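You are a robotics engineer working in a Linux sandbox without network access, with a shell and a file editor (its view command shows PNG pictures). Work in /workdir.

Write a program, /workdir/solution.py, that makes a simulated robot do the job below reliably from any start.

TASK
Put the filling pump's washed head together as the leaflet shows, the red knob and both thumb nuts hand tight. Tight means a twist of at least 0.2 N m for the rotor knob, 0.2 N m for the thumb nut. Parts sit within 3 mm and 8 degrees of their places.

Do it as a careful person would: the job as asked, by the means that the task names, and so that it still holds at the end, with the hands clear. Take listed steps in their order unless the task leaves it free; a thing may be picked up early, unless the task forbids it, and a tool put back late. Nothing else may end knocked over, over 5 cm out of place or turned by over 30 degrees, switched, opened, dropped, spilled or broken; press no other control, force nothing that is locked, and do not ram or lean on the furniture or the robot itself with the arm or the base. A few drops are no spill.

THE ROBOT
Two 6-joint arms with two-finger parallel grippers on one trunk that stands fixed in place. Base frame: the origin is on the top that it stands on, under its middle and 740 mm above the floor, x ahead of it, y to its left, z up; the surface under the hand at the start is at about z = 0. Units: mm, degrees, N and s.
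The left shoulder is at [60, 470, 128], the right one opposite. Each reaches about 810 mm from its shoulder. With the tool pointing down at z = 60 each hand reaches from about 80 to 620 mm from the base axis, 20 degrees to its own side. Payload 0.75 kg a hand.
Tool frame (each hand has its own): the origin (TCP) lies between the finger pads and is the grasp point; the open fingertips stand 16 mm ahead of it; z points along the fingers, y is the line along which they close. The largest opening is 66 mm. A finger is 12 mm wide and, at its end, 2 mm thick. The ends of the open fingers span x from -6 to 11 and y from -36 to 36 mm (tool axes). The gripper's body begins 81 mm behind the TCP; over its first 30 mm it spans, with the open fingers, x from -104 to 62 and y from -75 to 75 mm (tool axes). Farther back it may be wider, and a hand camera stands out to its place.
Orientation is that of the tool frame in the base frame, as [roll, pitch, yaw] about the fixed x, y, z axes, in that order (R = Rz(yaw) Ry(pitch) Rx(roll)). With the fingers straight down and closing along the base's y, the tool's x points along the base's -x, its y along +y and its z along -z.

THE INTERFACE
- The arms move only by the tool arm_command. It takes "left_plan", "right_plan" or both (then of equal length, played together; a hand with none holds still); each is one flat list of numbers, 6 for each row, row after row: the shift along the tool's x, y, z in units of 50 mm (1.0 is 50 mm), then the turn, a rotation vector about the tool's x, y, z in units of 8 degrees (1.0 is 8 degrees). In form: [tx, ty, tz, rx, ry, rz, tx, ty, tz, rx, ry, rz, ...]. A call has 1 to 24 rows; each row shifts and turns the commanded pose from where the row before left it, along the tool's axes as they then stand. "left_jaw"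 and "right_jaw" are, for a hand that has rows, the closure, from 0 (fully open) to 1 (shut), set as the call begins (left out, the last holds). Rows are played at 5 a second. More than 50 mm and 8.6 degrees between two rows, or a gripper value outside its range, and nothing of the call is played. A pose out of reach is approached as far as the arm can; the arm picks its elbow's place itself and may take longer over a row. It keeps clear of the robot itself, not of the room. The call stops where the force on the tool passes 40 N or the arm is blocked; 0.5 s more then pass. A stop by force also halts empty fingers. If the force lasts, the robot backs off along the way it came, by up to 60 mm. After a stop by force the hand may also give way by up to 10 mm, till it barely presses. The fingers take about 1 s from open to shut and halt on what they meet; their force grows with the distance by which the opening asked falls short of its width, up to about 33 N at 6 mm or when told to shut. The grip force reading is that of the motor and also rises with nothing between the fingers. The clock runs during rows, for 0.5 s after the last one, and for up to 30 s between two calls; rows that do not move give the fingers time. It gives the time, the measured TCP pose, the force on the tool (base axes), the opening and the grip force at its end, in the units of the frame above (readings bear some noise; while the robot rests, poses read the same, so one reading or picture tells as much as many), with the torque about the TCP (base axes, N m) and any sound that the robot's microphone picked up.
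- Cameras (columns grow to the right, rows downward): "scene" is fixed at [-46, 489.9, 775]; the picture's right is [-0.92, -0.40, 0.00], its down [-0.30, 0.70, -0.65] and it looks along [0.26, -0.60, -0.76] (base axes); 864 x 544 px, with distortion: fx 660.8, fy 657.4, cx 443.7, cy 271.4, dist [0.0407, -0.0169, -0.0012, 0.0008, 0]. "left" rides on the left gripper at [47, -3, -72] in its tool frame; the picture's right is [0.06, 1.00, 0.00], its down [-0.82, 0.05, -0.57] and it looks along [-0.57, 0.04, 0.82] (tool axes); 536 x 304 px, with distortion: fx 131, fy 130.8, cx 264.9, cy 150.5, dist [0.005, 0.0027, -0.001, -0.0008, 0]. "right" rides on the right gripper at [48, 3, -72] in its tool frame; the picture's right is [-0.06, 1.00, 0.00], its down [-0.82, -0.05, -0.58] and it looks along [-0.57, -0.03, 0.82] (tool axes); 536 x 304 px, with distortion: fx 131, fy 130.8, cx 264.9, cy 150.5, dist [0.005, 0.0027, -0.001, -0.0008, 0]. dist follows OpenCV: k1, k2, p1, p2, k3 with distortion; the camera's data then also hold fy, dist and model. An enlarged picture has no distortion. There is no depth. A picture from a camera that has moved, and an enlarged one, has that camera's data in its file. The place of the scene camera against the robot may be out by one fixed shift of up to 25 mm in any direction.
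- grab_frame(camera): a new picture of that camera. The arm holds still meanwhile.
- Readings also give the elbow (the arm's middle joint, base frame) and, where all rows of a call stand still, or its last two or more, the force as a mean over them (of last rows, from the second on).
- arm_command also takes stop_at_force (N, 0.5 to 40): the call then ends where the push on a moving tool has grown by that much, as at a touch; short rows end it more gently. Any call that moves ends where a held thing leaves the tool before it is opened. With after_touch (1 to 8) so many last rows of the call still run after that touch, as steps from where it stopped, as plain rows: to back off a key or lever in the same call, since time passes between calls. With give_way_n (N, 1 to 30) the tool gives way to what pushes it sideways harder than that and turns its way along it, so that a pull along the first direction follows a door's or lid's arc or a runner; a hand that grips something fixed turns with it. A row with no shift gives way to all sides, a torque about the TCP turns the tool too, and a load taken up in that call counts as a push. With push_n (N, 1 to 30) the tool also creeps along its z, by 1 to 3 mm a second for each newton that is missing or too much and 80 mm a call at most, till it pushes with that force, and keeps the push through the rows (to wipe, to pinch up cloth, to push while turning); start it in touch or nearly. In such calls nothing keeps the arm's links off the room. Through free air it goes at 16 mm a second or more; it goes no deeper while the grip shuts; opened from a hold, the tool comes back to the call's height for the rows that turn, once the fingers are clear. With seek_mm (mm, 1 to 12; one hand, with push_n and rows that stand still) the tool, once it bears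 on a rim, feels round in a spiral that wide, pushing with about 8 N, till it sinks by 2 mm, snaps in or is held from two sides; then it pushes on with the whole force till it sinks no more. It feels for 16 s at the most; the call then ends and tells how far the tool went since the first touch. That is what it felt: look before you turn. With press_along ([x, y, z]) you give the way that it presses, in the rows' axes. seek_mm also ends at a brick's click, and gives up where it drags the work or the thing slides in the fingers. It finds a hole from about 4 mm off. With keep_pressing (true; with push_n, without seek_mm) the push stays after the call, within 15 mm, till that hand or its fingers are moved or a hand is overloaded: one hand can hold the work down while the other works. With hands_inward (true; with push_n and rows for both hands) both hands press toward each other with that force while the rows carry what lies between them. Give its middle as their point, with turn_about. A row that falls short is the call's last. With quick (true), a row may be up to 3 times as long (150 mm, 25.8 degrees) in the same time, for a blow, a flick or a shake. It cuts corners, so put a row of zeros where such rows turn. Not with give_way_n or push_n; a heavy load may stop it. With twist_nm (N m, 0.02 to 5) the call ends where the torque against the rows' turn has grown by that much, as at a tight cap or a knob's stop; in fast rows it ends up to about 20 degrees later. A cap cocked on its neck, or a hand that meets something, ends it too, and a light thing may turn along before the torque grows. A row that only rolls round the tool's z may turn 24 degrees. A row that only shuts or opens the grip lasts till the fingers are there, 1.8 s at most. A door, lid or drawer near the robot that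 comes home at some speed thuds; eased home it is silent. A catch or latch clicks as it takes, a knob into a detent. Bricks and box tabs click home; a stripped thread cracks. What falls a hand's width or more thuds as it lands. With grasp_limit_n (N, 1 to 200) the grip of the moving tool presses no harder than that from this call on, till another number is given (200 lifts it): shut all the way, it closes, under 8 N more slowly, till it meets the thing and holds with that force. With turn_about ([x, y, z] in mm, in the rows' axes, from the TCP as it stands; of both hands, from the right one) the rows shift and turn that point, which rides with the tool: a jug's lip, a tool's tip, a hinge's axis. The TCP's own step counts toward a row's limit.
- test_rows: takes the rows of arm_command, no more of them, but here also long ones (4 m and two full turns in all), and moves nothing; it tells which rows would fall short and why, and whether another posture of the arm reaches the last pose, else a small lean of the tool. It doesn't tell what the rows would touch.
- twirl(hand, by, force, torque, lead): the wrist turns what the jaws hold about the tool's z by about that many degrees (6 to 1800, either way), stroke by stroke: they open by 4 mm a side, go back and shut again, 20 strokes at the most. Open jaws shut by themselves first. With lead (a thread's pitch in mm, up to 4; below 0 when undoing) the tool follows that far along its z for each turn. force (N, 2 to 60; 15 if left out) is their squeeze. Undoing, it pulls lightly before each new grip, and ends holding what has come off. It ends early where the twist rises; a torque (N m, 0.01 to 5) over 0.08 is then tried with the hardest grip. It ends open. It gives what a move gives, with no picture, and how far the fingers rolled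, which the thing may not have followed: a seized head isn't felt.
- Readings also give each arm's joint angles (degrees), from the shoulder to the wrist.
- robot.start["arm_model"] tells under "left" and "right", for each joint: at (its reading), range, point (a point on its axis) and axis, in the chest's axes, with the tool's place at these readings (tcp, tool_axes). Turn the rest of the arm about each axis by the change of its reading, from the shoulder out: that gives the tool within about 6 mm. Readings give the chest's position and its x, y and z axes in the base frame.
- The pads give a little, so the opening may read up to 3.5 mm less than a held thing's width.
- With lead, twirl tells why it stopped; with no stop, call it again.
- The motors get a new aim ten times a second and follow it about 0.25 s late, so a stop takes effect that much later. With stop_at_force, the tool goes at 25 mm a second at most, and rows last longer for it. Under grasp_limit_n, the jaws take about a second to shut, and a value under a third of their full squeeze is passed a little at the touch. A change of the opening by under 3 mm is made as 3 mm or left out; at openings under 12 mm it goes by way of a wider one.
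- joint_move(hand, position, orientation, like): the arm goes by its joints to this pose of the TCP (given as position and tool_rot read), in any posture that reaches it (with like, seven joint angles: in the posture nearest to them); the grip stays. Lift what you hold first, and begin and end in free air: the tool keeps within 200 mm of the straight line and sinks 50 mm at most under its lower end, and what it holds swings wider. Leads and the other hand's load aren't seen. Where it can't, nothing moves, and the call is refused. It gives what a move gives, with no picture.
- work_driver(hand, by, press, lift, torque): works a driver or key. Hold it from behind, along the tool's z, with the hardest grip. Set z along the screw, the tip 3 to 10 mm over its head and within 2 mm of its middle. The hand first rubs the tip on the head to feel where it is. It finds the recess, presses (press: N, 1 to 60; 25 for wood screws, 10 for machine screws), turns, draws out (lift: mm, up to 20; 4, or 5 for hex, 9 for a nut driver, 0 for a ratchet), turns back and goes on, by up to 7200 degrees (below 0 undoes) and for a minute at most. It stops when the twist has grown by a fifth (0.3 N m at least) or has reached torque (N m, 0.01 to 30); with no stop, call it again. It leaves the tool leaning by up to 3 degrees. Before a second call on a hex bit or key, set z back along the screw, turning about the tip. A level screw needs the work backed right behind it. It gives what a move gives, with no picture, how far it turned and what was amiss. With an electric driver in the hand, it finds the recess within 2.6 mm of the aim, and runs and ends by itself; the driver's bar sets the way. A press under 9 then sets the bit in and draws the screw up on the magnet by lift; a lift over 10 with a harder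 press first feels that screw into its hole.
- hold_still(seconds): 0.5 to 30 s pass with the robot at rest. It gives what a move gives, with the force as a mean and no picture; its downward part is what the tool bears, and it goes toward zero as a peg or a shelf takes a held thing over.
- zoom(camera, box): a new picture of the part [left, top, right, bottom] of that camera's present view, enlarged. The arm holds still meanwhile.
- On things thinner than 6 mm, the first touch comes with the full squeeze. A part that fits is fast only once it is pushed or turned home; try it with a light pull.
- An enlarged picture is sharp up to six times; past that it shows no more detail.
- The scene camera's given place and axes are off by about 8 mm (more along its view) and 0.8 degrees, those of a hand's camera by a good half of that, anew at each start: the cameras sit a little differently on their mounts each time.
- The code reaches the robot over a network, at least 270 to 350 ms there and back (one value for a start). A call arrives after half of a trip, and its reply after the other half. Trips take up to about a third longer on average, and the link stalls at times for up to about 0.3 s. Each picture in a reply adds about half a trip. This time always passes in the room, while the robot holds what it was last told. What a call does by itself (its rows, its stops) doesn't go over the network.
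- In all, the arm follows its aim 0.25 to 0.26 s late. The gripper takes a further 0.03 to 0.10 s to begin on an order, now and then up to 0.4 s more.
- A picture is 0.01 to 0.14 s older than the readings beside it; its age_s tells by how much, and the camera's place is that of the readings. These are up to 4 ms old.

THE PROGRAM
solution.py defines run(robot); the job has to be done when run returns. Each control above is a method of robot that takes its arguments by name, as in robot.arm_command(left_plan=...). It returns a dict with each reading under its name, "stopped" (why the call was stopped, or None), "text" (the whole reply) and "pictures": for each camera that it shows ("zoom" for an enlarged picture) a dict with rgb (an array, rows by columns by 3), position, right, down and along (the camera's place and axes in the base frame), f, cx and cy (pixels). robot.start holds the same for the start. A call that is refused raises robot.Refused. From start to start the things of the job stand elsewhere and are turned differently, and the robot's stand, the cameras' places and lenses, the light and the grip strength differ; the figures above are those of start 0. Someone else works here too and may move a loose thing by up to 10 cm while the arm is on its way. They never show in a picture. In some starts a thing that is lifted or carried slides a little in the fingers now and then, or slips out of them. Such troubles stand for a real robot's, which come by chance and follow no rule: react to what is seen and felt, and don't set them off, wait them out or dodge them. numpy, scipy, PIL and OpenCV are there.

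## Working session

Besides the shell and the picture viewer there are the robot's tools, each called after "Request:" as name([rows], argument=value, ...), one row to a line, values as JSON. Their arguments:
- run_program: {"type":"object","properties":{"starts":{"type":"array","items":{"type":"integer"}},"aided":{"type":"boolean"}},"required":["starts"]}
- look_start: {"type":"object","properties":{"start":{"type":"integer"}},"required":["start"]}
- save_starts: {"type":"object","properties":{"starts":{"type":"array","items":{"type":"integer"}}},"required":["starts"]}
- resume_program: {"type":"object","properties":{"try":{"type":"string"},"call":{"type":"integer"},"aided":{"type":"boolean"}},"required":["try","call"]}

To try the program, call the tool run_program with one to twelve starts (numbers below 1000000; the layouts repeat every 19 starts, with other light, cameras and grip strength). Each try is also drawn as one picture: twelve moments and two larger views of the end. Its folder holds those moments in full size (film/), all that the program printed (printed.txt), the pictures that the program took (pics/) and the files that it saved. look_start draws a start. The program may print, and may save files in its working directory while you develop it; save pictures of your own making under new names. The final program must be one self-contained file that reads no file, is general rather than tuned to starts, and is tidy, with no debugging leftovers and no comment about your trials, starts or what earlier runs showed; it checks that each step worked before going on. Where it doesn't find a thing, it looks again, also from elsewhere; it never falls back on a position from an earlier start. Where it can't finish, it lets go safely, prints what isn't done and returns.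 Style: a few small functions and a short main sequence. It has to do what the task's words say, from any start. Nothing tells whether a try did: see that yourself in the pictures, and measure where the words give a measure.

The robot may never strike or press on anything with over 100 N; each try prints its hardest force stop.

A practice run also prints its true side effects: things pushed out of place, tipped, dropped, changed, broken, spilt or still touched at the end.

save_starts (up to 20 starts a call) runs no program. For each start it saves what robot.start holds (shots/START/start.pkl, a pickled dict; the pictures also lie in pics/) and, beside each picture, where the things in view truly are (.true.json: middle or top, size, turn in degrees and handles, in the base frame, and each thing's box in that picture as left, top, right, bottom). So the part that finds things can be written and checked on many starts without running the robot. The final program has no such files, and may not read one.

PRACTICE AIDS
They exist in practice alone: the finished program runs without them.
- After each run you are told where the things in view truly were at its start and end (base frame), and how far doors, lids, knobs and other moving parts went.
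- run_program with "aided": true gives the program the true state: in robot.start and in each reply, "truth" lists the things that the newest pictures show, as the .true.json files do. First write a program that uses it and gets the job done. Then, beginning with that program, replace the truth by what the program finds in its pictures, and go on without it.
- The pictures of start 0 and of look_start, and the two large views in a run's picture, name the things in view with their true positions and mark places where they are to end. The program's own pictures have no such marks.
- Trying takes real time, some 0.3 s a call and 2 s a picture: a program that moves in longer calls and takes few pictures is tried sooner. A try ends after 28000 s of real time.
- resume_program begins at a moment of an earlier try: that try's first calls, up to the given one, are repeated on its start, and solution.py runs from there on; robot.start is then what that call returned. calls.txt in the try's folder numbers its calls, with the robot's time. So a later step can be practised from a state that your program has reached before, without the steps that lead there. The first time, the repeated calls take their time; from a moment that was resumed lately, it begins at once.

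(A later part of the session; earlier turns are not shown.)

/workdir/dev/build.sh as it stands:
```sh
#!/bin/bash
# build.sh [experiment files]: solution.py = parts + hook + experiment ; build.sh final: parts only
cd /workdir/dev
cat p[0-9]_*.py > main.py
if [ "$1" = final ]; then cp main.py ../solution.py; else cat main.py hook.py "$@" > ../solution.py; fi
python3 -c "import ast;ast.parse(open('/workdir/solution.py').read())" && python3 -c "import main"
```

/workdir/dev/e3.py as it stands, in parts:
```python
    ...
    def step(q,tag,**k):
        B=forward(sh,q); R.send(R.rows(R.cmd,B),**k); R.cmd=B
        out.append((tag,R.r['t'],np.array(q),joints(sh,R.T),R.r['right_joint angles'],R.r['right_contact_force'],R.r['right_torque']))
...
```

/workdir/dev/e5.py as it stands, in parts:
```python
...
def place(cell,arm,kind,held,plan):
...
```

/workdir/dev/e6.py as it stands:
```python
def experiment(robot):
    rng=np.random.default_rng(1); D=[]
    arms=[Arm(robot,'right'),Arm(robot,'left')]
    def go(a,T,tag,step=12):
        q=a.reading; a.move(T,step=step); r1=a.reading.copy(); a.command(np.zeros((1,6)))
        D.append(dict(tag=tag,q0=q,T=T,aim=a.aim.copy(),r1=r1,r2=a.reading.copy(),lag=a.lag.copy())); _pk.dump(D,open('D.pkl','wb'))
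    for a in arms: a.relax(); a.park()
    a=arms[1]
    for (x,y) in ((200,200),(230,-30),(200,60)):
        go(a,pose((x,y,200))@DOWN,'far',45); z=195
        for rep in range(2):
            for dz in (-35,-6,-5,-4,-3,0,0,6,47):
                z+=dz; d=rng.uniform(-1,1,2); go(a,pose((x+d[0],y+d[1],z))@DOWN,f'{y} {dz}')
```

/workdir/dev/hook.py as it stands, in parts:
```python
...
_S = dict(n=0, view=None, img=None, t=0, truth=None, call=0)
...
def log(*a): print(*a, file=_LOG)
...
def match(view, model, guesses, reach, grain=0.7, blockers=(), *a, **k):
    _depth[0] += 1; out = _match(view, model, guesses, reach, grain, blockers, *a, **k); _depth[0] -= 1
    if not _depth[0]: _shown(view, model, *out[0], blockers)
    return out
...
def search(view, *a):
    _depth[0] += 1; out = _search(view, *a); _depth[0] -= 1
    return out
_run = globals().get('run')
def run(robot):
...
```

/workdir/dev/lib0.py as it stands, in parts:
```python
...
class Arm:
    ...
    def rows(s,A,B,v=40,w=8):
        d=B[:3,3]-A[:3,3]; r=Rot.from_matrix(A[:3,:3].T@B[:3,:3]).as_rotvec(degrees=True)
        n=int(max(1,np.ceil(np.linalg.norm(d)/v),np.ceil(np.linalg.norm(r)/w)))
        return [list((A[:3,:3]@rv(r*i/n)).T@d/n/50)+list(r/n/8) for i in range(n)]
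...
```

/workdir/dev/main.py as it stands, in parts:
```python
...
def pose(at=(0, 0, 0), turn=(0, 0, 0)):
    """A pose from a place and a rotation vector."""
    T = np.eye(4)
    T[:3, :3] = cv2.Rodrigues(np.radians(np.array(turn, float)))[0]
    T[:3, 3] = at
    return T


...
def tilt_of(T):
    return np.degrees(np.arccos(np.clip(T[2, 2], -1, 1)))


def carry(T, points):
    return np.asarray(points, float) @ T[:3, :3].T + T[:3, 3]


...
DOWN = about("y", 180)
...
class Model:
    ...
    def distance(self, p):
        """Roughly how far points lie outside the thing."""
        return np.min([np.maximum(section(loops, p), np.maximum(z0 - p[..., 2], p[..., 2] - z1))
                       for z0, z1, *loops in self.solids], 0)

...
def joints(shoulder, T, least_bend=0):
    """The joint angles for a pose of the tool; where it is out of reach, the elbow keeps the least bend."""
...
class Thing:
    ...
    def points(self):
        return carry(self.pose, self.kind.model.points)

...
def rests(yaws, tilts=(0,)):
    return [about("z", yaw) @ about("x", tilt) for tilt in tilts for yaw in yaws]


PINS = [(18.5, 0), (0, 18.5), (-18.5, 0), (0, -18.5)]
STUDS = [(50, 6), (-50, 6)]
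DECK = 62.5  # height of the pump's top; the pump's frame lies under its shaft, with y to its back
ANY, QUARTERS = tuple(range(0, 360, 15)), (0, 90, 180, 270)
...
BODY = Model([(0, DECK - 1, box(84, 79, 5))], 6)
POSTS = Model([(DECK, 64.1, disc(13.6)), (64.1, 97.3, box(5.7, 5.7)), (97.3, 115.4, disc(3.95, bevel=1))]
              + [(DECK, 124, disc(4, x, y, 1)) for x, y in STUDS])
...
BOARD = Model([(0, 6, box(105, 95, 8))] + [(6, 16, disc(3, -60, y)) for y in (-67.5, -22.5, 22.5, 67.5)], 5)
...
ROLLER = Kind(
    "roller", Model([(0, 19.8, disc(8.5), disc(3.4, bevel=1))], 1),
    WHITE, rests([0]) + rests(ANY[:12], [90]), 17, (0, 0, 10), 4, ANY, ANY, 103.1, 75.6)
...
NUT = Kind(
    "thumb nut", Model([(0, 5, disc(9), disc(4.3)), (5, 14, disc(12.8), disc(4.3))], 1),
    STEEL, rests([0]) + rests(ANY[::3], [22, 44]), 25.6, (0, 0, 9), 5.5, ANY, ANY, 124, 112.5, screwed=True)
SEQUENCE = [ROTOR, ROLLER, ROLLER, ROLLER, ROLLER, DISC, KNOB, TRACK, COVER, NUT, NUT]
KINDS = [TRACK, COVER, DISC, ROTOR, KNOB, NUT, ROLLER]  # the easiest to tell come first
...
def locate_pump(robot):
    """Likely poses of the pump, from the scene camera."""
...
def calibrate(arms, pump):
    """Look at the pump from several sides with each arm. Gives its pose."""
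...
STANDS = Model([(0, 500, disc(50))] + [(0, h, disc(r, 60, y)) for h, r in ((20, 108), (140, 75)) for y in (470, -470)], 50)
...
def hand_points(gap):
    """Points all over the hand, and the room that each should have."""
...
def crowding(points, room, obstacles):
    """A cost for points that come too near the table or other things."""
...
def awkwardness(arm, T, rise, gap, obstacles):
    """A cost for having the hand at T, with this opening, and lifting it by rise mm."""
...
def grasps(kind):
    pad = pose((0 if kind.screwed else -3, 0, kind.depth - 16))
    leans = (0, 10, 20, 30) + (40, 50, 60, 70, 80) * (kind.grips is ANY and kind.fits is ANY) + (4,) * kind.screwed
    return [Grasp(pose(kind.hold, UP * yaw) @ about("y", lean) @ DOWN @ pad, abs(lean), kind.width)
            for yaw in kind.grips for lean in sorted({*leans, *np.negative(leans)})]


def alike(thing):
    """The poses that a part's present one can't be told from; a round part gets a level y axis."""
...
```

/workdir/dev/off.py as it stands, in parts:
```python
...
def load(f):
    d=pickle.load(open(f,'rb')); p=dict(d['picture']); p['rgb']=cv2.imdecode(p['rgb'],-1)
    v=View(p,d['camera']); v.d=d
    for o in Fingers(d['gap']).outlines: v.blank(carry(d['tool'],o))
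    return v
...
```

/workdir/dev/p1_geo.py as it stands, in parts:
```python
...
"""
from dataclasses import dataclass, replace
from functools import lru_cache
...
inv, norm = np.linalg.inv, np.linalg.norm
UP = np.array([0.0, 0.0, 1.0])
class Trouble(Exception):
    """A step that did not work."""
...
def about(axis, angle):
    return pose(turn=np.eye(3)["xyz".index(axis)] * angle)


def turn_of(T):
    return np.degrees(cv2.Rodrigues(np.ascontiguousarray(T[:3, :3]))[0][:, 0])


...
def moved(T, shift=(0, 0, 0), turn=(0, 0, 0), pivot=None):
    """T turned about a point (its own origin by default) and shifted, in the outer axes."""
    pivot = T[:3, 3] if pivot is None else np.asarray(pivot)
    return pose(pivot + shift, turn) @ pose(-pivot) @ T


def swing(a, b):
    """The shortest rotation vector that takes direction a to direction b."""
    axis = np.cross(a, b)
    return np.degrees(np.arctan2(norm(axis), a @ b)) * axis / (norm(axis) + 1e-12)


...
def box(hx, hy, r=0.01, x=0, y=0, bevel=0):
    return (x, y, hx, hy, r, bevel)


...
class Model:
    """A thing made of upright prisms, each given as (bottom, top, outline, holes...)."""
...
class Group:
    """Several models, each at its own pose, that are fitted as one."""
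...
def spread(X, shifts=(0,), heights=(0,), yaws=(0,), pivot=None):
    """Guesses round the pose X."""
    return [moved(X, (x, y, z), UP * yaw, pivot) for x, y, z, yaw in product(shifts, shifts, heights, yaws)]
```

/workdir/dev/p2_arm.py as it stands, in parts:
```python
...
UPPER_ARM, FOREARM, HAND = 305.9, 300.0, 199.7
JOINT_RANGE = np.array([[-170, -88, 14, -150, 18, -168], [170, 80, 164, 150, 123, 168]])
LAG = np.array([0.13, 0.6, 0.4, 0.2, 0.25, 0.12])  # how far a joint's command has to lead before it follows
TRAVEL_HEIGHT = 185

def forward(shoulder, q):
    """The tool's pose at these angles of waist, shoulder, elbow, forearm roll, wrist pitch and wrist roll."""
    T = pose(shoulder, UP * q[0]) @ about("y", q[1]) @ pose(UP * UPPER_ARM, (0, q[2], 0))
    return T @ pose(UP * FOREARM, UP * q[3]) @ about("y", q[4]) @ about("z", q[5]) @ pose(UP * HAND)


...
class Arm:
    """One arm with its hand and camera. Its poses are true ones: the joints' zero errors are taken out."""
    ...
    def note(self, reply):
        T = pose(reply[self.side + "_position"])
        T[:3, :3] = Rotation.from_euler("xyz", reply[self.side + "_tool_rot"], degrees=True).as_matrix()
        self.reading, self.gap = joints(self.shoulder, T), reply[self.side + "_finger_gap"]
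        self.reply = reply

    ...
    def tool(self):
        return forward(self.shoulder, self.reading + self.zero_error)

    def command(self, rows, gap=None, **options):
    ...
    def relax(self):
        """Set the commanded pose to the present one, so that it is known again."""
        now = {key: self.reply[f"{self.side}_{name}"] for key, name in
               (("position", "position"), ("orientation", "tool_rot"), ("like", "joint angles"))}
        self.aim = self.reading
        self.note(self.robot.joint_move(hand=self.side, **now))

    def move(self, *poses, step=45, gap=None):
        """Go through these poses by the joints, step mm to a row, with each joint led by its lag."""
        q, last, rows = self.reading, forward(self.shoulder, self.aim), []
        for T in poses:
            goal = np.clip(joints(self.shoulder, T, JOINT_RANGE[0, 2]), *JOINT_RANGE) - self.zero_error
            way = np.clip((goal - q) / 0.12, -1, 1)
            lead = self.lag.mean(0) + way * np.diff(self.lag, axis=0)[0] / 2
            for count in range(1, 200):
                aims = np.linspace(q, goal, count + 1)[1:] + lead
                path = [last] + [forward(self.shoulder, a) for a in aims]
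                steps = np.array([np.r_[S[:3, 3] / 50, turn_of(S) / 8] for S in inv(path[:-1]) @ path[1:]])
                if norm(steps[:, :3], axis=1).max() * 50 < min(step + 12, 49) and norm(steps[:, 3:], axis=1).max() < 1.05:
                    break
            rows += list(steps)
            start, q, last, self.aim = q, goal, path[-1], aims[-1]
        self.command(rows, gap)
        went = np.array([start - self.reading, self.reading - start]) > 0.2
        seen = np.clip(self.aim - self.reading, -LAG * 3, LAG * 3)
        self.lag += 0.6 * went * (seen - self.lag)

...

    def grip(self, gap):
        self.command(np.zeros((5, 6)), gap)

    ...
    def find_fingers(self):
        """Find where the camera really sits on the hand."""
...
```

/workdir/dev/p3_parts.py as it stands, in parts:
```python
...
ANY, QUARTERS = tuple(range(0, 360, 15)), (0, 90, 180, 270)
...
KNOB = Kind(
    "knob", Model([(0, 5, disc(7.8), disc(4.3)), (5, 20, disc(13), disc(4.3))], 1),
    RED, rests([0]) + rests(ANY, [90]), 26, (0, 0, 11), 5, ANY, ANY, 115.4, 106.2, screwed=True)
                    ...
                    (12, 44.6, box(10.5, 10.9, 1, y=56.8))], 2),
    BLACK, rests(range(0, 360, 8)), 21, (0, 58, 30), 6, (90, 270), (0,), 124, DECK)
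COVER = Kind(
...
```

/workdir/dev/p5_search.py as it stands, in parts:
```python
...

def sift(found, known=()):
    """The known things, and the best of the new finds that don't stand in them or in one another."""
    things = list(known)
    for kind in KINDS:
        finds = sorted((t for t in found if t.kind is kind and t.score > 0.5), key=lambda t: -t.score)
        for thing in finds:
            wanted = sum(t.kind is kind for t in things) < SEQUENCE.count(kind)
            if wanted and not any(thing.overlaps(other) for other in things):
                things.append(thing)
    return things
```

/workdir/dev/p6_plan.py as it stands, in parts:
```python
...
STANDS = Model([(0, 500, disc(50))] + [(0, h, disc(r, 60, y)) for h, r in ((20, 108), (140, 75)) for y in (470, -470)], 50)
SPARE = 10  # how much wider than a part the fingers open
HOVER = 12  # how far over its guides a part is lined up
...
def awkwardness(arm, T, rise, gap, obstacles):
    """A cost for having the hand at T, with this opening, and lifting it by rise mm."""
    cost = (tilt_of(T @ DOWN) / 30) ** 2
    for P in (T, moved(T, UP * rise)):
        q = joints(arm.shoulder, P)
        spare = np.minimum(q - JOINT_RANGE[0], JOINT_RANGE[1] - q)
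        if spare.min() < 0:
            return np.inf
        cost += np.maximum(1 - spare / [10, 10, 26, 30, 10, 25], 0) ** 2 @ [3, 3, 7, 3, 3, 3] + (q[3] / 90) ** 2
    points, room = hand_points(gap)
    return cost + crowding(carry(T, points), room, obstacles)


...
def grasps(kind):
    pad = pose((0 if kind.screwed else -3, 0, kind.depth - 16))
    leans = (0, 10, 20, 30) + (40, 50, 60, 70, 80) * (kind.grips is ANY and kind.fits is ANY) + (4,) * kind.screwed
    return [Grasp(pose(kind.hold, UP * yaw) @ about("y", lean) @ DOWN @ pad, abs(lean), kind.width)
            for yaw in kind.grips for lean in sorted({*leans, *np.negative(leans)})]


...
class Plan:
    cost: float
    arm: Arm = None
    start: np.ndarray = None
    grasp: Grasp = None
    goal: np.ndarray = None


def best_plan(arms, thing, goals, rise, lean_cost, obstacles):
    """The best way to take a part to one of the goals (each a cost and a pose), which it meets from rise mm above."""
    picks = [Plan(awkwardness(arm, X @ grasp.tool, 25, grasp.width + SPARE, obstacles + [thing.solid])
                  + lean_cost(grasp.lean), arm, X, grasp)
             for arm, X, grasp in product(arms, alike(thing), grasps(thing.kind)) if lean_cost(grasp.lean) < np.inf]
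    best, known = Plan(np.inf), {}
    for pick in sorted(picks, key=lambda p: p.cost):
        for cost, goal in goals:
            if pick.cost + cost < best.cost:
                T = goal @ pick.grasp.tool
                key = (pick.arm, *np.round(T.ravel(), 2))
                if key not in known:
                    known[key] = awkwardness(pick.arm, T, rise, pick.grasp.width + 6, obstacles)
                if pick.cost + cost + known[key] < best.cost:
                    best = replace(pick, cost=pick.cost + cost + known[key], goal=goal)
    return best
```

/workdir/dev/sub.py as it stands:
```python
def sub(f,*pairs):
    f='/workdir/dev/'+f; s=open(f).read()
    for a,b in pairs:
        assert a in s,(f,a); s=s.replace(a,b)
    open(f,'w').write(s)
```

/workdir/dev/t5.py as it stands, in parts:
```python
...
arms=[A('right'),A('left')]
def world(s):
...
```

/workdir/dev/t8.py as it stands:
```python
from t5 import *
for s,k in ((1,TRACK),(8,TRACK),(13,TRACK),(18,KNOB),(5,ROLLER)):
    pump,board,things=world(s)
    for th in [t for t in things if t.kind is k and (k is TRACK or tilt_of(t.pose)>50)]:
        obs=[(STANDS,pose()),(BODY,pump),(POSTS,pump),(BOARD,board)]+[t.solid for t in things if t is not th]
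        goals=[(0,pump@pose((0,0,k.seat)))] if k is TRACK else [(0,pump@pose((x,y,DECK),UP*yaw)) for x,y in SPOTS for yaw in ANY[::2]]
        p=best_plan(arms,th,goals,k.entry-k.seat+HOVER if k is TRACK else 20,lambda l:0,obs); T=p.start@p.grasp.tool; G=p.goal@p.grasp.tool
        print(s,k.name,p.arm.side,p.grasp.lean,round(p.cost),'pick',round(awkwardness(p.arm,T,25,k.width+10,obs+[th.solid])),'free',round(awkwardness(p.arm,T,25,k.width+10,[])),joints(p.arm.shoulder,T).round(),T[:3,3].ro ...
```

```bash
cd /workdir/dev; python3 - <<'EOF'
from sub import sub
sub('p3_parts.py',("21, (0, 58, 30), 6","21, (0, 61.5, 33), 7"))
EOF
./build.sh e6.py; python3 t8.py | head -3;  python3 - <<'EOF'
from t5 import *
pump,board,things=world(18); th=[t for t in things if t.kind is KNOB][0]; print(th.pose[:3,2],th.middle)
X=alike(th)[0]; rows=[]
for g,(yaw,lean) in zip(grasps(KNOB),product(ANY,sorted({0,4,-4,*range(-80,81,10)}))):
    T=X@g.tool
    if tilt_of(T@DOWN)<55:
        P,room=hand_points(36); W=carry(T,P)
        rows.append((round(awkwardness(arms[1],T,25,36,[(STANDS,pose())]),0),yaw,lean,round(crowding(W,room,[])),round(STANDS.distance(W).min()),joints(arms[1].shoulder,T).round()))
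for r in sorted(rows,key=lambda r:r[0])[:4]+[r for r in rows if r[1] in(0,180) and abs(r[2])>=60]: print(*r)
EOF
python3 mont.py 1 /tmp/a.png ../runs/007_start18/v018.jpg
```

```text
1 track right 10 3 pick 3 free 0 [  52.   26.   96.  -10.   52. -122.] [ 332. -165.   48.] place [80. 45. 39. 10. 99. 73.] [115.  33. 104.] pump yaw 98.0
8 track right 20 12 pick 8 free 1 [ 40.  29.  94. -18.  44.  51.] [ 436. -215.   49.] place [ 59.  55.  23.   8.  84. -24.] [346.  65. 105.] pump yaw -6.0
13 track right 0 3 pick 3 free 3 [ 56.  19. 106.  -0.  55. 160.] [ 251. -183.   48.] place [79. 27. 68. -0. 85. 82.] [140. -41. 104.] pump yaw 87.0
[-0.3  1.   0. ] [125.  332.   12.4]
26.0 30 80 24 13 [-26.  -1. 145. -32.  58.  69.]
66.0 15 80 1 3 [-39. -14. 149. -24.  48.  51.]
66.0 45 80 64 22 [-18.  13. 140. -35.  67.  79.]
83.0 45 70 78 8 [-10.  12. 144. -41.  65.  88.]
inf 0 60 0 -32 [-43. -40. 164. -28.  34.  52.]
1002.0 0 70 0 -20 [-56. -31. 158. -11.  35.  28.]
293.0 0 80 0 -6 [-61. -22. 152.  -4.  41.  16.]
2952.0 180 -80 0 -44 [ -61.  -22.  152.   -4.   41. -164.]
4223.0 180 -70 0 -55 [ -56.  -31.  158.  -11.   35. -152.]
inf 180 -60 0 -49 [ -43.  -40.  164.  -28.   34. -128.]
```

View /tmp/a.png

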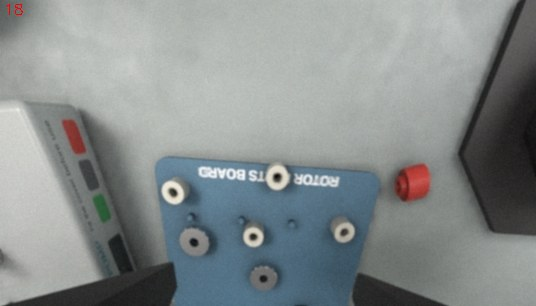

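```bash
cd /workdir/dev; python3 - <<'EOF'
from sub import sub
s=open('p2_arm.py').read()
a=s.index("    def move(self, *poses"); b=s.index("    def grip(")
s=s[:a]+'''    def sag(self, q):
        """How far the arm's weight takes the joints past their command."""
        reach = UPPER_ARM * np.sin(np.radians(q[1])) + FOREARM * np.sin(np.radians(q[1] + q[2]))
        return np.array([0, (reach - 200) / 320, 0.5, 0, 0, 0])

    def move(self, *poses, step=45, gap=None):
        """Go through these poses by the joints, step mm to a row, with each joint led by its lag."""
        q, last, rows = self.reading, forward(self.shoulder, self.aim), []
        for T in poses:
            least_bend = JOINT_RANGE[0, 2] + 10 * (T is not poses[-1])
            goal = np.clip(joints(self.shoulder, T, least_bend), *JOINT_RANGE) - self.zero_error
            way = np.clip((goal - q) / 0.12, -1, 1)
            lead = self.lag.mean(0) + way * np.diff(self.lag, axis=0)[0] / 2
            for count in range(1, 200):
                aims = [a + lead - self.sag(a) for a in np.linspace(q, goal, count + 1)[1:]]
                path = [last] + [forward(self.shoulder, a) for a in aims]
                steps = np.array([np.r_[S[:3, 3] / 50, turn_of(S) / 8] for S in inv(path[:-1]) @ path[1:]])
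                if norm(steps[:, :3], axis=1).max() * 50 < min(step + 12, 49) and norm(steps[:, 3:], axis=1).max() < 1.05:
                    break
            rows += list(steps)
            start, q, last, self.aim = q, goal, path[-1], aims[-1]
        self.command(rows, gap)
        went = np.array([start - self.reading, self.reading - start]) > 0.2
        seen = np.clip(self.aim - self.reading + self.sag(self.reading), -2 * LAG - 0.1, 2 * LAG + 0.1)
        self.lag += 0.4 * went * (seen - self.lag)

    def settle(self, T, across, along, tries):
        """Go to a pose close by, and again until the hand has really got there."""
        for _ in range(tries):
            miss = (self.tool - T)[:3, 3]
            if norm(miss[:2]) < across and abs(miss[2]) < along and norm(turn_of(inv(T) @ self.tool)) < 0.8:
                break
            self.move(T, step=6)

    def near(self, T):
        return norm((self.tool - T)[:3, 3]) < 25 and norm(turn_of(inv(T) @ self.tool)) < 25

    def travel(self, T, gap=None):
        """Go up, across and down to a pose, the last stretch slowly."""
        if not self.near(T):
            high = [moved(P, UP * max(TRAVEL_HEIGHT - P[2, 3], 0)) for P in (self.tool, T)]
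            self.move(*high, moved(T, UP * np.clip(TRAVEL_HEIGHT - T[2, 3], 0, 12)), gap=gap)
        if T[2, 3] < TRAVEL_HEIGHT or not self.near(T):
            self.move(T, step=6, gap=gap)

    def rise(self, by):
        self.move(moved(self.tool, UP * 12), moved(self.tool, UP * by), step=10)

    def park(self):
        spot = pose((300, 400 * self.sign, TRAVEL_HEIGHT)) @ DOWN
        if not self.near(spot):
            self.travel(spot)

'''+s[b:]
open('p2_arm.py','w').write(s)
sub('p2_arm.py',("[0.13, 0.6, 0.4, 0.2, 0.25, 0.12]","[0.14, 0.6, 0.45, 0.15, 0.25, 0.14]"),("TRAVEL_HEIGHT = 185","TRAVEL_HEIGHT = 200"),
("        if T[2, 3] < TRAVEL_HEIGHT or not self.near(T):\n            self.move(T, step=6, gap=gap)\n","            if T[2, 3] >= TRAVEL_HEIGHT:\n                return\n        self.move(T, step=6, gap=gap)\n"))
sub('p6_plan.py',("(40, 50, 60, 70, 80) * (kind.grips is ANY and kind.fits is ANY)","tuple(range(40, 111, 10)) * (kind.fits is ANY)"),
("    cost = (tilt_of(T @ DOWN) / 30) ** 2\n","    cost = (tilt_of(T @ DOWN) / 30) ** 2\n    if T[2, 2] > -0.3:\n        return np.inf\n"),
("    goal: np.ndarray = None\n","    goal: np.ndarray = None\n    final: bool = False\n"),
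("+ lean_cost(grasp.lean), arm, X, grasp)","+ lean_cost(grasp.lean) - 0.7 * arm.near(moved(X @ grasp.tool, UP * 30)), arm, X, grasp)"),
("SPARE = 10","WALL = Model([(0, 282, box(5, 600))], 100)\nSPARE = 10"))
EOF
cat > p7_cell.py <<'EOF'
# ---------------------------------------------------------------- the table as the robot knows it

TILES = [(x, y, 3) for x in range(30, 480, 70) for y in range(-420, 421, 70)]
LEDGE = [(x, y, DECK) for x in (-55, 0, 55) for y in (-57, 57)]  # where a part can be stood on the pump
OUTLOOKS = [(x, y) for y in (-215, 215) for x in (350, 270, 190, 115)]
MORE_OUTLOOKS = [(350, 0), (260, 0), (170, 0), (330, 400), (230, 400), (330, -400), (230, -400)]


class Cell:
    def __init__(self, robot):
        self.robot, self.arms = robot, [Arm(robot, "right"), Arm(robot, "left")]
        self.pump, self.board, self.loose, self.fitted = None, [], [], []
        self.lost_at = None

    def head(self):
        """The pump's posts and what has been fitted to them, in the pump's frame."""
        return [(POSTS, pose())] + [thing.solid for thing in self.fitted]

    def solids(self, but=None):
        built = [(model, self.pump @ X) for model, X in [(BODY, pose())] + self.head()]
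        return built + self.board + [thing.solid for thing in self.loose if thing is not but]

    def obstacles(self, but):
        """All that the hand must keep clear of; the leaflet leans somewhere behind the pump and the parts."""
        foot = max(self.pump[0, 3] + 140, 370, *(thing.points[:, 0].max() + 20 for thing in self.loose))
        return self.solids(but) + [(STANDS, pose()), (WALL, pose((foot, 0, 0), (0, 20, 0)))]

    def use(self, arm):
        """Get the other arm out of this one's way."""
        for other in self.arms:
            if other is not arm:
                other.park()
        return arm

    def find_pump(self):
        for arm in self.arms:
            arm.relax()
            arm.find_fingers()
            arm.park()
        self.pump = calibrate(self.arms, locate_pump(self.robot)[0][0])

    def find_board(self):
        arm = self.use(self.arms[1])
        arm.travel(pose((215, 215, 270)) @ DOWN)
        view = arm.look([(60, 50, 0), (60, 380, 0), (440, 215, 0)])
        guesses = spread(pose((250, 215, 0)), range(-105, 106, 30), yaws=range(-18, 19, 3))
        X, score = match(view, BOARD, guesses, 17, 2.0, self.solids(), (9, 1, 0.2, 3), keep=12)[0]
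        self.board = [(BOARD, pose((*X[:2, 3], 0), UP * turn_of(X)[2]))] * bool(score > 0.35)

    def scan(self, x, y, kinds):
        """The parts of these kinds that a hand sees from high over that place."""
        arm = self.use(self.arms[int(y >= 0)])
        arm.travel(pose((x, y, TRAVEL_HEIGHT)) @ DOWN, 66)
        view = arm.look([(x - 100, y - 180, 10), (x - 100, y + 180, 10), (x + 70, y, 10)], 2)
        spots = np.vstack([TILES, carry(self.pump, LEDGE + [(-45, 0, DECK), (45, 0, DECK)])])
        return [thing for kind in kinds for thing in search(view, kind, spots, 40, [(BODY, self.pump)])]

    def survey(self):
        self.loose = sift([thing for x, y in OUTLOOKS for thing in self.scan(x, y, KINDS)], [], SEQUENCE)

    def find(self, kind):
        """A loose part of this kind; if none is known, it is looked for, first where it was lost."""
        outlooks = OUTLOOKS + MORE_OUTLOOKS
        if self.lost_at is not None:
            outlooks = [np.clip(self.lost_at[:2], (150, -330), (350, 330))] + sorted(
                outlooks, key=lambda at: norm(at - self.lost_at[:2]))
        for x, y in outlooks:
            if not any(thing.kind is kind for thing in self.loose):
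                self.loose = sift(self.scan(x, y, [kind]), self.loose, SEQUENCE[len(self.fitted):])
        for thing in self.loose:
            if thing.kind is kind:
                return thing
        raise Trouble(f"no {kind.name} was found")

    def lose(self, thing):
        self.loose.remove(thing)
        self.lost_at = thing.middle


EOF
python3 - <<'EOF'
from sub import sub
sub('p5_search.py',("def sift(found, known=()):","def sift(found, known, wanted):"),("""            wanted = sum(t.kind is kind for t in things) < SEQUENCE.count(kind)
            if wanted and not""","""            if sum(t.kind is kind for t in things) < wanted.count(kind) and not"""))
EOF
cat > p8_work.py <<'EOF'
# ---------------------------------------------------------------- taking a part

def spot_of(cell, kind):
    """Where on the pump the next part of this kind goes."""
    count = sum(thing.kind is kind for thing in cell.fitted)
    return pose((*{ROLLER: PINS, NUT: STUDS}.get(kind, [(0, 0)])[count], kind.seat))


def clearings(thing, obstacles):
    """Poses on the bare table near a lying part, each with a cost for the lack of room round it."""
    spots = np.array([(x, y, 3) for x in range(110, 400, 25) for y in range(-40, 320, 25)])
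    room = np.min([model.distance(carry(inv(X), spots)) + 30 * (model is BOARD) for model, X in obstacles], 0)
    lying = pose(UP * thing.kind.width / 2) @ about("y", -90) @ pose(-thing.kind.model.middle)
    return [(20 - room[i] / 10, pose(spots[i] * [1, 1, 0], UP * yaw) @ lying)
            for i in np.argsort(-room)[:4] for yaw in ANY[::2]]


def choose(cell, thing):
    """Plan to fit a part at once if that goes well; else to stand it on the pump, or to lay it where there is room."""
    kind, obstacles = thing.kind, cell.obstacles(but=thing)
    steepest = 4 if kind.screwed else 30
    seats = [(0, cell.pump @ spot_of(cell, kind) @ about("z", yaw)) for yaw in kind.fits]
    plans = [replace(best_plan(cell.arms, thing, seats, kind.entry - kind.seat + HOVER,
                               lambda lean: (lean / 15) ** 2 if lean <= steepest else np.inf, obstacles), final=True)]
    if plans[0].cost > 6 and len(kind.fits) > 1:
        ledges = [(6, cell.pump @ pose(at, UP * yaw)) for at in LEDGE for yaw in ANY[::2] if kind is not NUT or at[1] < 0]
        plans.append(best_plan(cell.arms, thing, ledges, 20, lambda lean: 0 if lean < 75 else np.inf, obstacles))
    if min(plan.cost for plan in plans) > 25 and tilt_of(thing.pose) > 60:
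        plans.append(best_plan(cell.arms, thing, clearings(thing, obstacles), 20, lambda lean: 0, obstacles))
    plan = min(plans, key=lambda p: p.cost)
    if plan.arm is None:
        raise Trouble(f"the {kind.name} is out of reach")
    return plan


def inspect(arm, thing, blockers, reach):
    """A close look at a part that should be within reach mm of its known pose. Gives the part as it is seen."""
    view = arm.look(thing.points, reach)
    leans = [(0, 0, 0), swing(thing.pose[:3, 2], UP)] + [18 * T[:3, 0] for T in rests(QUARTERS)]
    guesses = [moved(thing.pose, UP * z, lean, thing.middle) for z in (-4, 0, 4) for lean in leans]
    return Thing(thing.kind, *match(view, thing.kind.model, guesses, reach, 0.6, blockers, (5, 5, 12, 12), keep=8)[0])


def approach(cell, thing):
    """Hover over a part, and look and plan again until the plan holds."""
    plan = choose(cell, thing)
    for _ in range(4):
        cell.use(plan.arm).travel(moved(plan.start @ plan.grasp.tool, UP * 30), plan.grasp.width + SPARE)
        seen = inspect(plan.arm, thing, cell.solids(but=thing), 15)
        if seen.score < 0.5:
            cell.lose(thing)
            raise Trouble(f"the {thing.kind.name} isn't where it was")
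        thing.pose = seen.pose
        plan = choose(cell, thing)
        if plan.arm.near(moved(plan.start @ plan.grasp.tool, UP * 30)):
            return plan
    raise Trouble(f"no steady way to grip the {thing.kind.name}")


def in_hand(arm, kind, held, view):
    """The pose of the held part in the tool's frame."""
    guesses = [arm.tool @ moved(held, UP * z, (0, lean, 0), carry(held, kind.hold)) for z in (-3, 0, 3) for lean in (-8, 0, 8)]
    X, score = match(view, kind.model, guesses, 6, 0.4, [], (4, 4, 8, 8), keep=5)[0]
    if score < 0.4:
        raise Trouble(f"the {kind.name} isn't seen in the hand")
    return inv(arm.tool) @ X


def pick(cell, thing, plan):
    """Grip and lift a part. Gives its pose in the tool's frame."""
    arm, T = plan.arm, plan.start @ plan.grasp.tool
    arm.move(moved(T, UP * 25), moved(T, UP * 14), step=6, gap=plan.grasp.width + SPARE)
    arm.move(moved(T, UP * 6), step=4)
    arm.settle(T, 1.5, 2, 3)
    held = inv(arm.tool) @ plan.start
    held[1, 3] -= carry(held, thing.kind.hold)[1]
    arm.grip(0)
    if abs(arm.gap + 1 - plan.grasp.width) > 3:
        raise Trouble(f"the {thing.kind.name} wasn't caught")
    cell.lose(thing)
    arm.rise(35)
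    return in_hand(arm, thing.kind, held, arm.look(carry(arm.tool @ held, thing.kind.model.points), 6))


def let_go(arm, width, lift):
    arm.grip(width + 6)
    arm.rise(lift)
    arm.relax()


def set_down(cell, kind, held, plan):
    arm = plan.arm
    arm.travel(moved(plan.goal, UP * 20) @ inv(held))
    held = in_hand(arm, kind, held, arm.look(carry(arm.tool @ held, kind.model.points), 6))
    for height in (10, 4, 0, -2):
        if (arm.tool @ held - plan.goal)[2, 3] > 0:
            arm.move(moved(plan.goal, UP * height) @ inv(held), step=4)
    cell.loose.insert(0, Thing(kind, plan.goal))
    let_go(arm, plan.grasp.width, 35)


def fetch(cell, kind):
    """Take a part of this kind in a grip in which it can be fitted. Gives the plan and the part's pose in the hand."""
    for _ in range(4):
        thing = cell.find(kind)
        plan = approach(cell, thing)
        held = pick(cell, thing, plan)
        if plan.final:
            return plan, held
        set_down(cell, kind, held, plan)
    raise Trouble(f"no good grip on the {kind.name}")


# ---------------------------------------------------------------- fitting a part

class Fitting:
    """A held part on its way onto its guides."""

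    def __init__(self, cell, kind, plan, held):
        self.cell, self.kind, self.arm, self.held = cell, kind, plan.arm, held
        self.pump, self.spot = cell.pump, inv(cell.pump) @ plan.goal
        self.entry = kind.entry - kind.seat

    def tool_at(self, height):
        return moved(self.pump @ self.spot, UP * height) @ inv(self.held)

    @property
    def height(self):
        """How far the part is over its seat."""
        return (self.arm.tool @ self.held - self.pump @ self.spot)[2, 3]

    def look(self):
        """Measure the held part and the pump in one picture."""
        arm, model, head = self.arm, self.kind.model, Group(self.cell.head())
        view = arm.look(np.vstack([carry(arm.tool @ self.held, model.points), carry(self.pump, head.points)]), 4)
        self.held = in_hand(arm, self.kind, self.held, view)
        pump, score = match(view, head, [self.pump], 5, 0.6, [(model, arm.tool @ self.held)], (2, 2, 0.3, 0.5))[0]
        if score > 0.45:
            self.pump = pump

    def line_up(self):
        self.arm.travel(self.tool_at(self.entry + HOVER))
        self.look()
        self.arm.move(self.tool_at(self.entry + 6), step=4)
        self.look()
        self.arm.settle(self.tool_at(self.entry + 3), 0.7, 2.5, 5)

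    def lower(self, to=0):
        """Go down step by step. Tells whether the part got there without being held up."""
        aim = self.height
        while self.height > to + 1 and aim > to - 4:
            aim = max(aim - (4 if aim > self.entry - 6 or aim < to + 8 else 7), to - 4)
            self.arm.move(self.tool_at(aim), step=4)
            if self.height > aim + 7 or self.arm.reply[self.arm.side + "_contact_force"][2] > 12:
                break
        return self.height < to + 2.5

    def seek(self):
        """Feel round for the way in."""
        with suppress(Trouble):
            self.arm.command(np.zeros((2, 6)), push_n=6, seek_mm=3, press_along=(-UP @ self.arm.tool[:3, :3]).tolist())
        self.arm.aim = self.arm.reading

    def slide_on(self):
        for _ in range(3):
            self.line_up()
            if self.lower():
                return
            self.seek()
            if self.lower():
                return
            self.arm.rise(self.entry + HOVER - self.height)
            self.arm.relax()
        raise Trouble(f"the {self.kind.name} doesn't go on")

    def screw_on(self):
        raise Trouble("todo")

    def check(self):
        """Look whether the part that was let go sits in its place."""
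        seen = inspect(self.arm, Thing(self.kind, self.pump @ self.spot), self.cell.solids(), 8)
        miss = inv(self.pump @ self.spot) @ seen.pose
        if seen.score < 0.45 or norm(miss[:3, 3]) > 3 or tilt_of(miss) > 6:
            self.cell.loose[:0] = [seen] * bool(seen.score > 0.45)
            raise Trouble(f"the {self.kind.name} doesn't sit in its place")
        self.cell.fitted.append(Thing(self.kind, self.spot))


def fit(cell, kind):
    plan, held = fetch(cell, kind)
    fitting = Fitting(cell, kind, plan, held)
    if kind.screwed:
        fitting.screw_on()
    else:
        fitting.slide_on()
    let_go(plan.arm, plan.grasp.width, fitting.entry + 20)
    fitting.check()


def recover(cell):
    for arm in cell.arms:
        if arm.tool[2, 3] < TRAVEL_HEIGHT - 30:
            arm.grip(min(arm.gap + 8, 66))
            arm.rise(40)
        arm.relax()


def run(robot):
    cell = Cell(robot)
    cell.find_pump()
    cell.find_board()
    cell.survey()
    assemble(cell)


def assemble(cell):
    for kind in SEQUENCE[len(cell.fitted):]:
        for attempt in range(4):
            try:
                fit(cell, kind)
                break
            except Trouble as trouble:
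                print(trouble)
                recover(cell)
        else:
            return
EOF
sed -i 's/^from dataclasses/from contextlib import suppress\nfrom dataclasses/' p1_geo.py
python3 - <<'EOF'
s=open('hook.py').read()
a=s.index("_run = globals()")
s=s[:a]+'''def ck(cell, name):
    st = dict(pump=cell.pump, board=[X for _, X in cell.board], loose=[(t.kind.name, t.pose) for t in cell.loose], fitted=[(t.kind.name, t.pose) for t in cell.fitted],
              arms=[{k: v for k, v in a.__dict__.items() if k not in ('robot', 'reply')} for a in cell.arms], call=_S['call'])
    _pk.dump(st, open(f'ck_{name}.pkl', 'wb')); log('CHECKPOINT', name, 'call', _S['call'], 't', _S['t'])
def restore(robot, f):
    st = _pk.load(open(f, 'rb')); K = {k.name: k for k in KINDS}; cell = Cell.__new__(Cell); cell.robot = robot; cell.arms = []; cell.lost_at = None; _S['call'] = st['call']
    for d in st['arms']:
        a = Arm.__new__(Arm); a.__dict__.update(d); a.robot = robot; cell.arms.append(a)
        if a.side + '_position' in robot.start: a.note(robot.start)
    cell.pump = st['pump']; cell.board = [(BOARD, X) for X in st['board']]
    cell.loose = [Thing(K[n], X) for n, X in st['loose']]; cell.fitted = [Thing(K[n], X) for n, X in st['fitted']]
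    return cell
def show(tag, T): log('   ', tag, T[:3, 3], 'turn', turn_of(T))
def tr(name): return [(t['centre'], t['tilt'], t['yaw']) for t in _S['truth'] or [] if name.split()[-1] in t['name'].split()[-1]]
def _wrapf(owner, name, before=None, after=None):
    d = owner if isinstance(owner, dict) else None
    f = d[name] if d else getattr(owner, name)
    def g(*a, **k):
        if before: before(*a, **k)
        r = f(*a, **k)
        if after: after(r, *a, **k)
        return r
    if d: d[name] = g
    else: setattr(owner, name, g)
_G = globals()
def _off(f): return inv(f.pump @ f.spot) @ f.arm.tool @ f.held
_wrapf(_G, 'fit', lambda cell, kind: (ck(cell, len(cell.fitted)) if not _os.path.exists(f'ck_{len(cell.fitted)}.pkl') else 0, log('=====', kind.name, _S['t'])))
_wrapf(_G, 'choose', None, lambda p, cell, th: log('  plan', p.arm.side, p.grasp.lean, round(p.cost, 1), 'final' if p.final else p.goal[:3, 3]))
_wrapf(_G, 'pick', lambda cell, th, p: log('  pick', th.middle, round(tilt_of(th.pose)), 'truth', min(tr(th.kind.name), key=lambda t: norm(t[0] - th.middle), default=None)), lambda h, cell, th, p: show('held', inv(p.grasp.tool) @ inv(h)))
_wrapf(Cell, 'survey', None, lambda r, c: [log('  found', t.kind.name, t.middle, round(t.score, 2), round(tilt_of(t.pose))) for t in c.loose])
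_wrapf(Fitting, 'look', None, lambda r, f: log('    held', f.held[:3, 3], round(180 - tilt_of(f.held), 1), 'pump', (inv(f.cell.pump) @ f.pump)[:3, 3], turn_of(inv(f.cell.pump) @ f.pump)))
_wrapf(Fitting, 'line_up', None, lambda r, f: show('lined', _off(f)))
_wrapf(Fitting, 'lower', None, lambda r, f, *a: show(f'lowered {r}', _off(f)))
_wrapf(Fitting, 'seek', None, lambda r, f, *a: show('SOUGHT', _off(f)))
_wrapf(Fitting, 'check', None, lambda r, f: log('  FITTED', f.kind.name, _S['t']))
def _ti(s, *a): Exception.__init__(s, *a); log('  TROUBLE', *a)
Trouble.__init__ = _ti
'''+s[a:]
open('hook.py','w').write(s)
EOF
cat > e7.py <<'EOF'
SEQUENCE_ALL=SEQUENCE
def assemble(cell):
    for kind in SEQUENCE[len(cell.fitted):6]:
        for attempt in range(4):
            try: fit(cell, kind); break
            except Trouble as trouble: recover(cell)
        else: return
    ck(cell,6)
EOF
./build.sh e7.py
```

```text
(no output)
```

Request:
run_program(starts=[0,2], aided=true)

```text
start 0: the program ran to its end; ended at 585 s after 298 calls; force stops 0; side effects: none; picture: runs/013_start0/film.png
truly, at the start (base frame, mm): filling pump middle [224.0, -56.0, 62.0], turned -94.0 degrees; pump rotor middle [340.0, 197.0, 24.0], turned 84.0 degrees; pump roller middle [100.0, 205.0, 8.0], turned 92.0 degrees; pump roller middle [211.0, 192.0, 16.0], turned -113.0 degrees; pump roller middle [102.0, 125.0, 8.0], turned 98.0 degrees; pump roller middle [135.0, 90.0, 16.0], turned -170.0 degrees; rotor disc middle [332.0, 88.0, 10.0], turned 81.0 degrees; tube track middle [305.0, -282.0, 29.0], turned 176.0 degrees; pump cover middle [118.0, -265.0, 18.0], turned 144.0 degrees; rotor knob middle [211.0, 123.0, 16.0], turned -180.0 degrees; thumb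 nut middle [208.0, 269.0, 8.0], turned 119.0 degrees; thumb nut middle [265.0, 132.0, 13.0], turned 81.0 degrees; rotor parts board middle [225.0, 165.0, 8.0], turned -90.0 degrees; filling pump leaflet middle [521.0, -120.0, 133.0], turned -92.0 degrees; teal t-shirt middle [493.0, 378.0, 44.0], its own corners (two of the hem, then the upper outer ends) [[587.0, 386.0, 4.0], [482.0, 359.0, 2.0], [573.0, 507.0, 12.0], [562.0, 318.0, 1.0]], the middle of its top edge [383.0, 410.0, 5.0], 12% lying open; track parts board middle [235.0, -265.0, 3.0], turned -90.0 degrees
truly, at the end (base frame, mm): filling pump middle [224.0, -56.0, 62.0], turned -94.0 degrees; pump rotor middle [224.0, -56.0, 84.0], turned -94.0 degrees; pump roller middle [226.0, -38.0, 86.0], turned 64.0 degrees; pump roller middle [206.0, -55.0, 86.0], turned -93.0 degrees; pump roller middle [172.0, 3.0, 72.0], turned -57.0 degrees; pump roller middle [242.0, -57.0, 86.0], turned -116.0 degrees; rotor disc middle [224.0, -55.0, 101.0], turned -4.0 degrees; tube track middle [305.0, -282.0, 29.0], turned 176.0 degrees; pump cover middle [118.0, -265.0, 18.0], turned 144.0 degrees; rotor knob middle [211.0, 123.0, 16.0], turned -180.0 degrees; thumb nut middle [208.0, 269.0, 8.0], turned 118.0 degrees; thumb nut middle [265.0, 132.0, 13.0], turned 81.0 degrees; track parts board middle [235.0, -265.0, 3.0], turned -90.0 degrees; green t-shirt middle [482.0, -494.0, 46.0], its own corners (two of the hem, then the upper outer ends) [[383.0, -451.0, 2.0], [415.0, -469.0, 1.0], [385.0, -533.0, 30.0], [385.0, -519.0, 4.0]], the middle of its top edge [540.0, -515.0, 79.0], 12% lying open; rotor parts board middle [225.0, 165.0, 8.0], turned -90.0 degrees; filling pump leaflet middle [521.0, -120.0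, 133.0], turned -92.0 degrees

start 2: the program ran to its end; ended at 500 s after 274 calls; force stops 0; side effects: none; picture: runs/013_start2/film.png
truly, at the start (base frame, mm): filling pump middle [221.0, -60.0, 62.0], turned -86.0 degrees; pump rotor middle [323.0, 237.0, 26.0], turned -58.0 degrees; pump roller middle [141.0, 207.0, 16.0], turned 170.0 degrees; pump roller middle [126.0, 98.0, 16.0], turned 170.0 degrees; pump roller middle [108.0, 268.0, 8.0], turned 52.0 degrees; pump roller middle [179.0, 259.0, 16.0], turned -124.0 degrees; rotor disc middle [237.0, 110.0, 11.0], turned -96.0 degrees; tube track middle [304.0, -265.0, 29.0], turned -90.0 degrees; pump cover middle [141.0, -323.0, 19.0], turned 138.0 degrees; rotor knob middle [231.0, 290.0, 12.0], turned -175.0 degrees; thumb nut middle [186.0, 186.0, 13.0], turned -70.0 degrees; thumb nut middle [170.0, 118.0, 13.0], turned 141.0 degrees; teal t-shirt middle [493.0, 377.0, 44.0], its own corners (two of the hem, then the upper outer ends) [[587.0, 386.0, 4.0], [483.0, 358.0, 2.0], [574.0, 506.0, 12.0], [562.0, 318.0, 1.0]], the middle of its top edge [383.0, 410.0, 5.0], 12% lying open; green t-shirt middle [481.0, -494.0, 46.0], its own corners (two of the hem, then the upper outer ends) [[383.0, -451.0, 2.0], [415.0, -470.0, 1.0], [385.0, -534.0, 30.0], [385.0, -519.0, 4.0]], the middle of its top edge [540.0, -515.0, 79.0], 12% lying open; rotor parts board middle [225.0, 165.0, 8.0], turned -90.0 degrees; track parts board middle [235.0, -265.0, 3.0], turned -90.0 degrees
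truly, at the end (base frame, mm):
```

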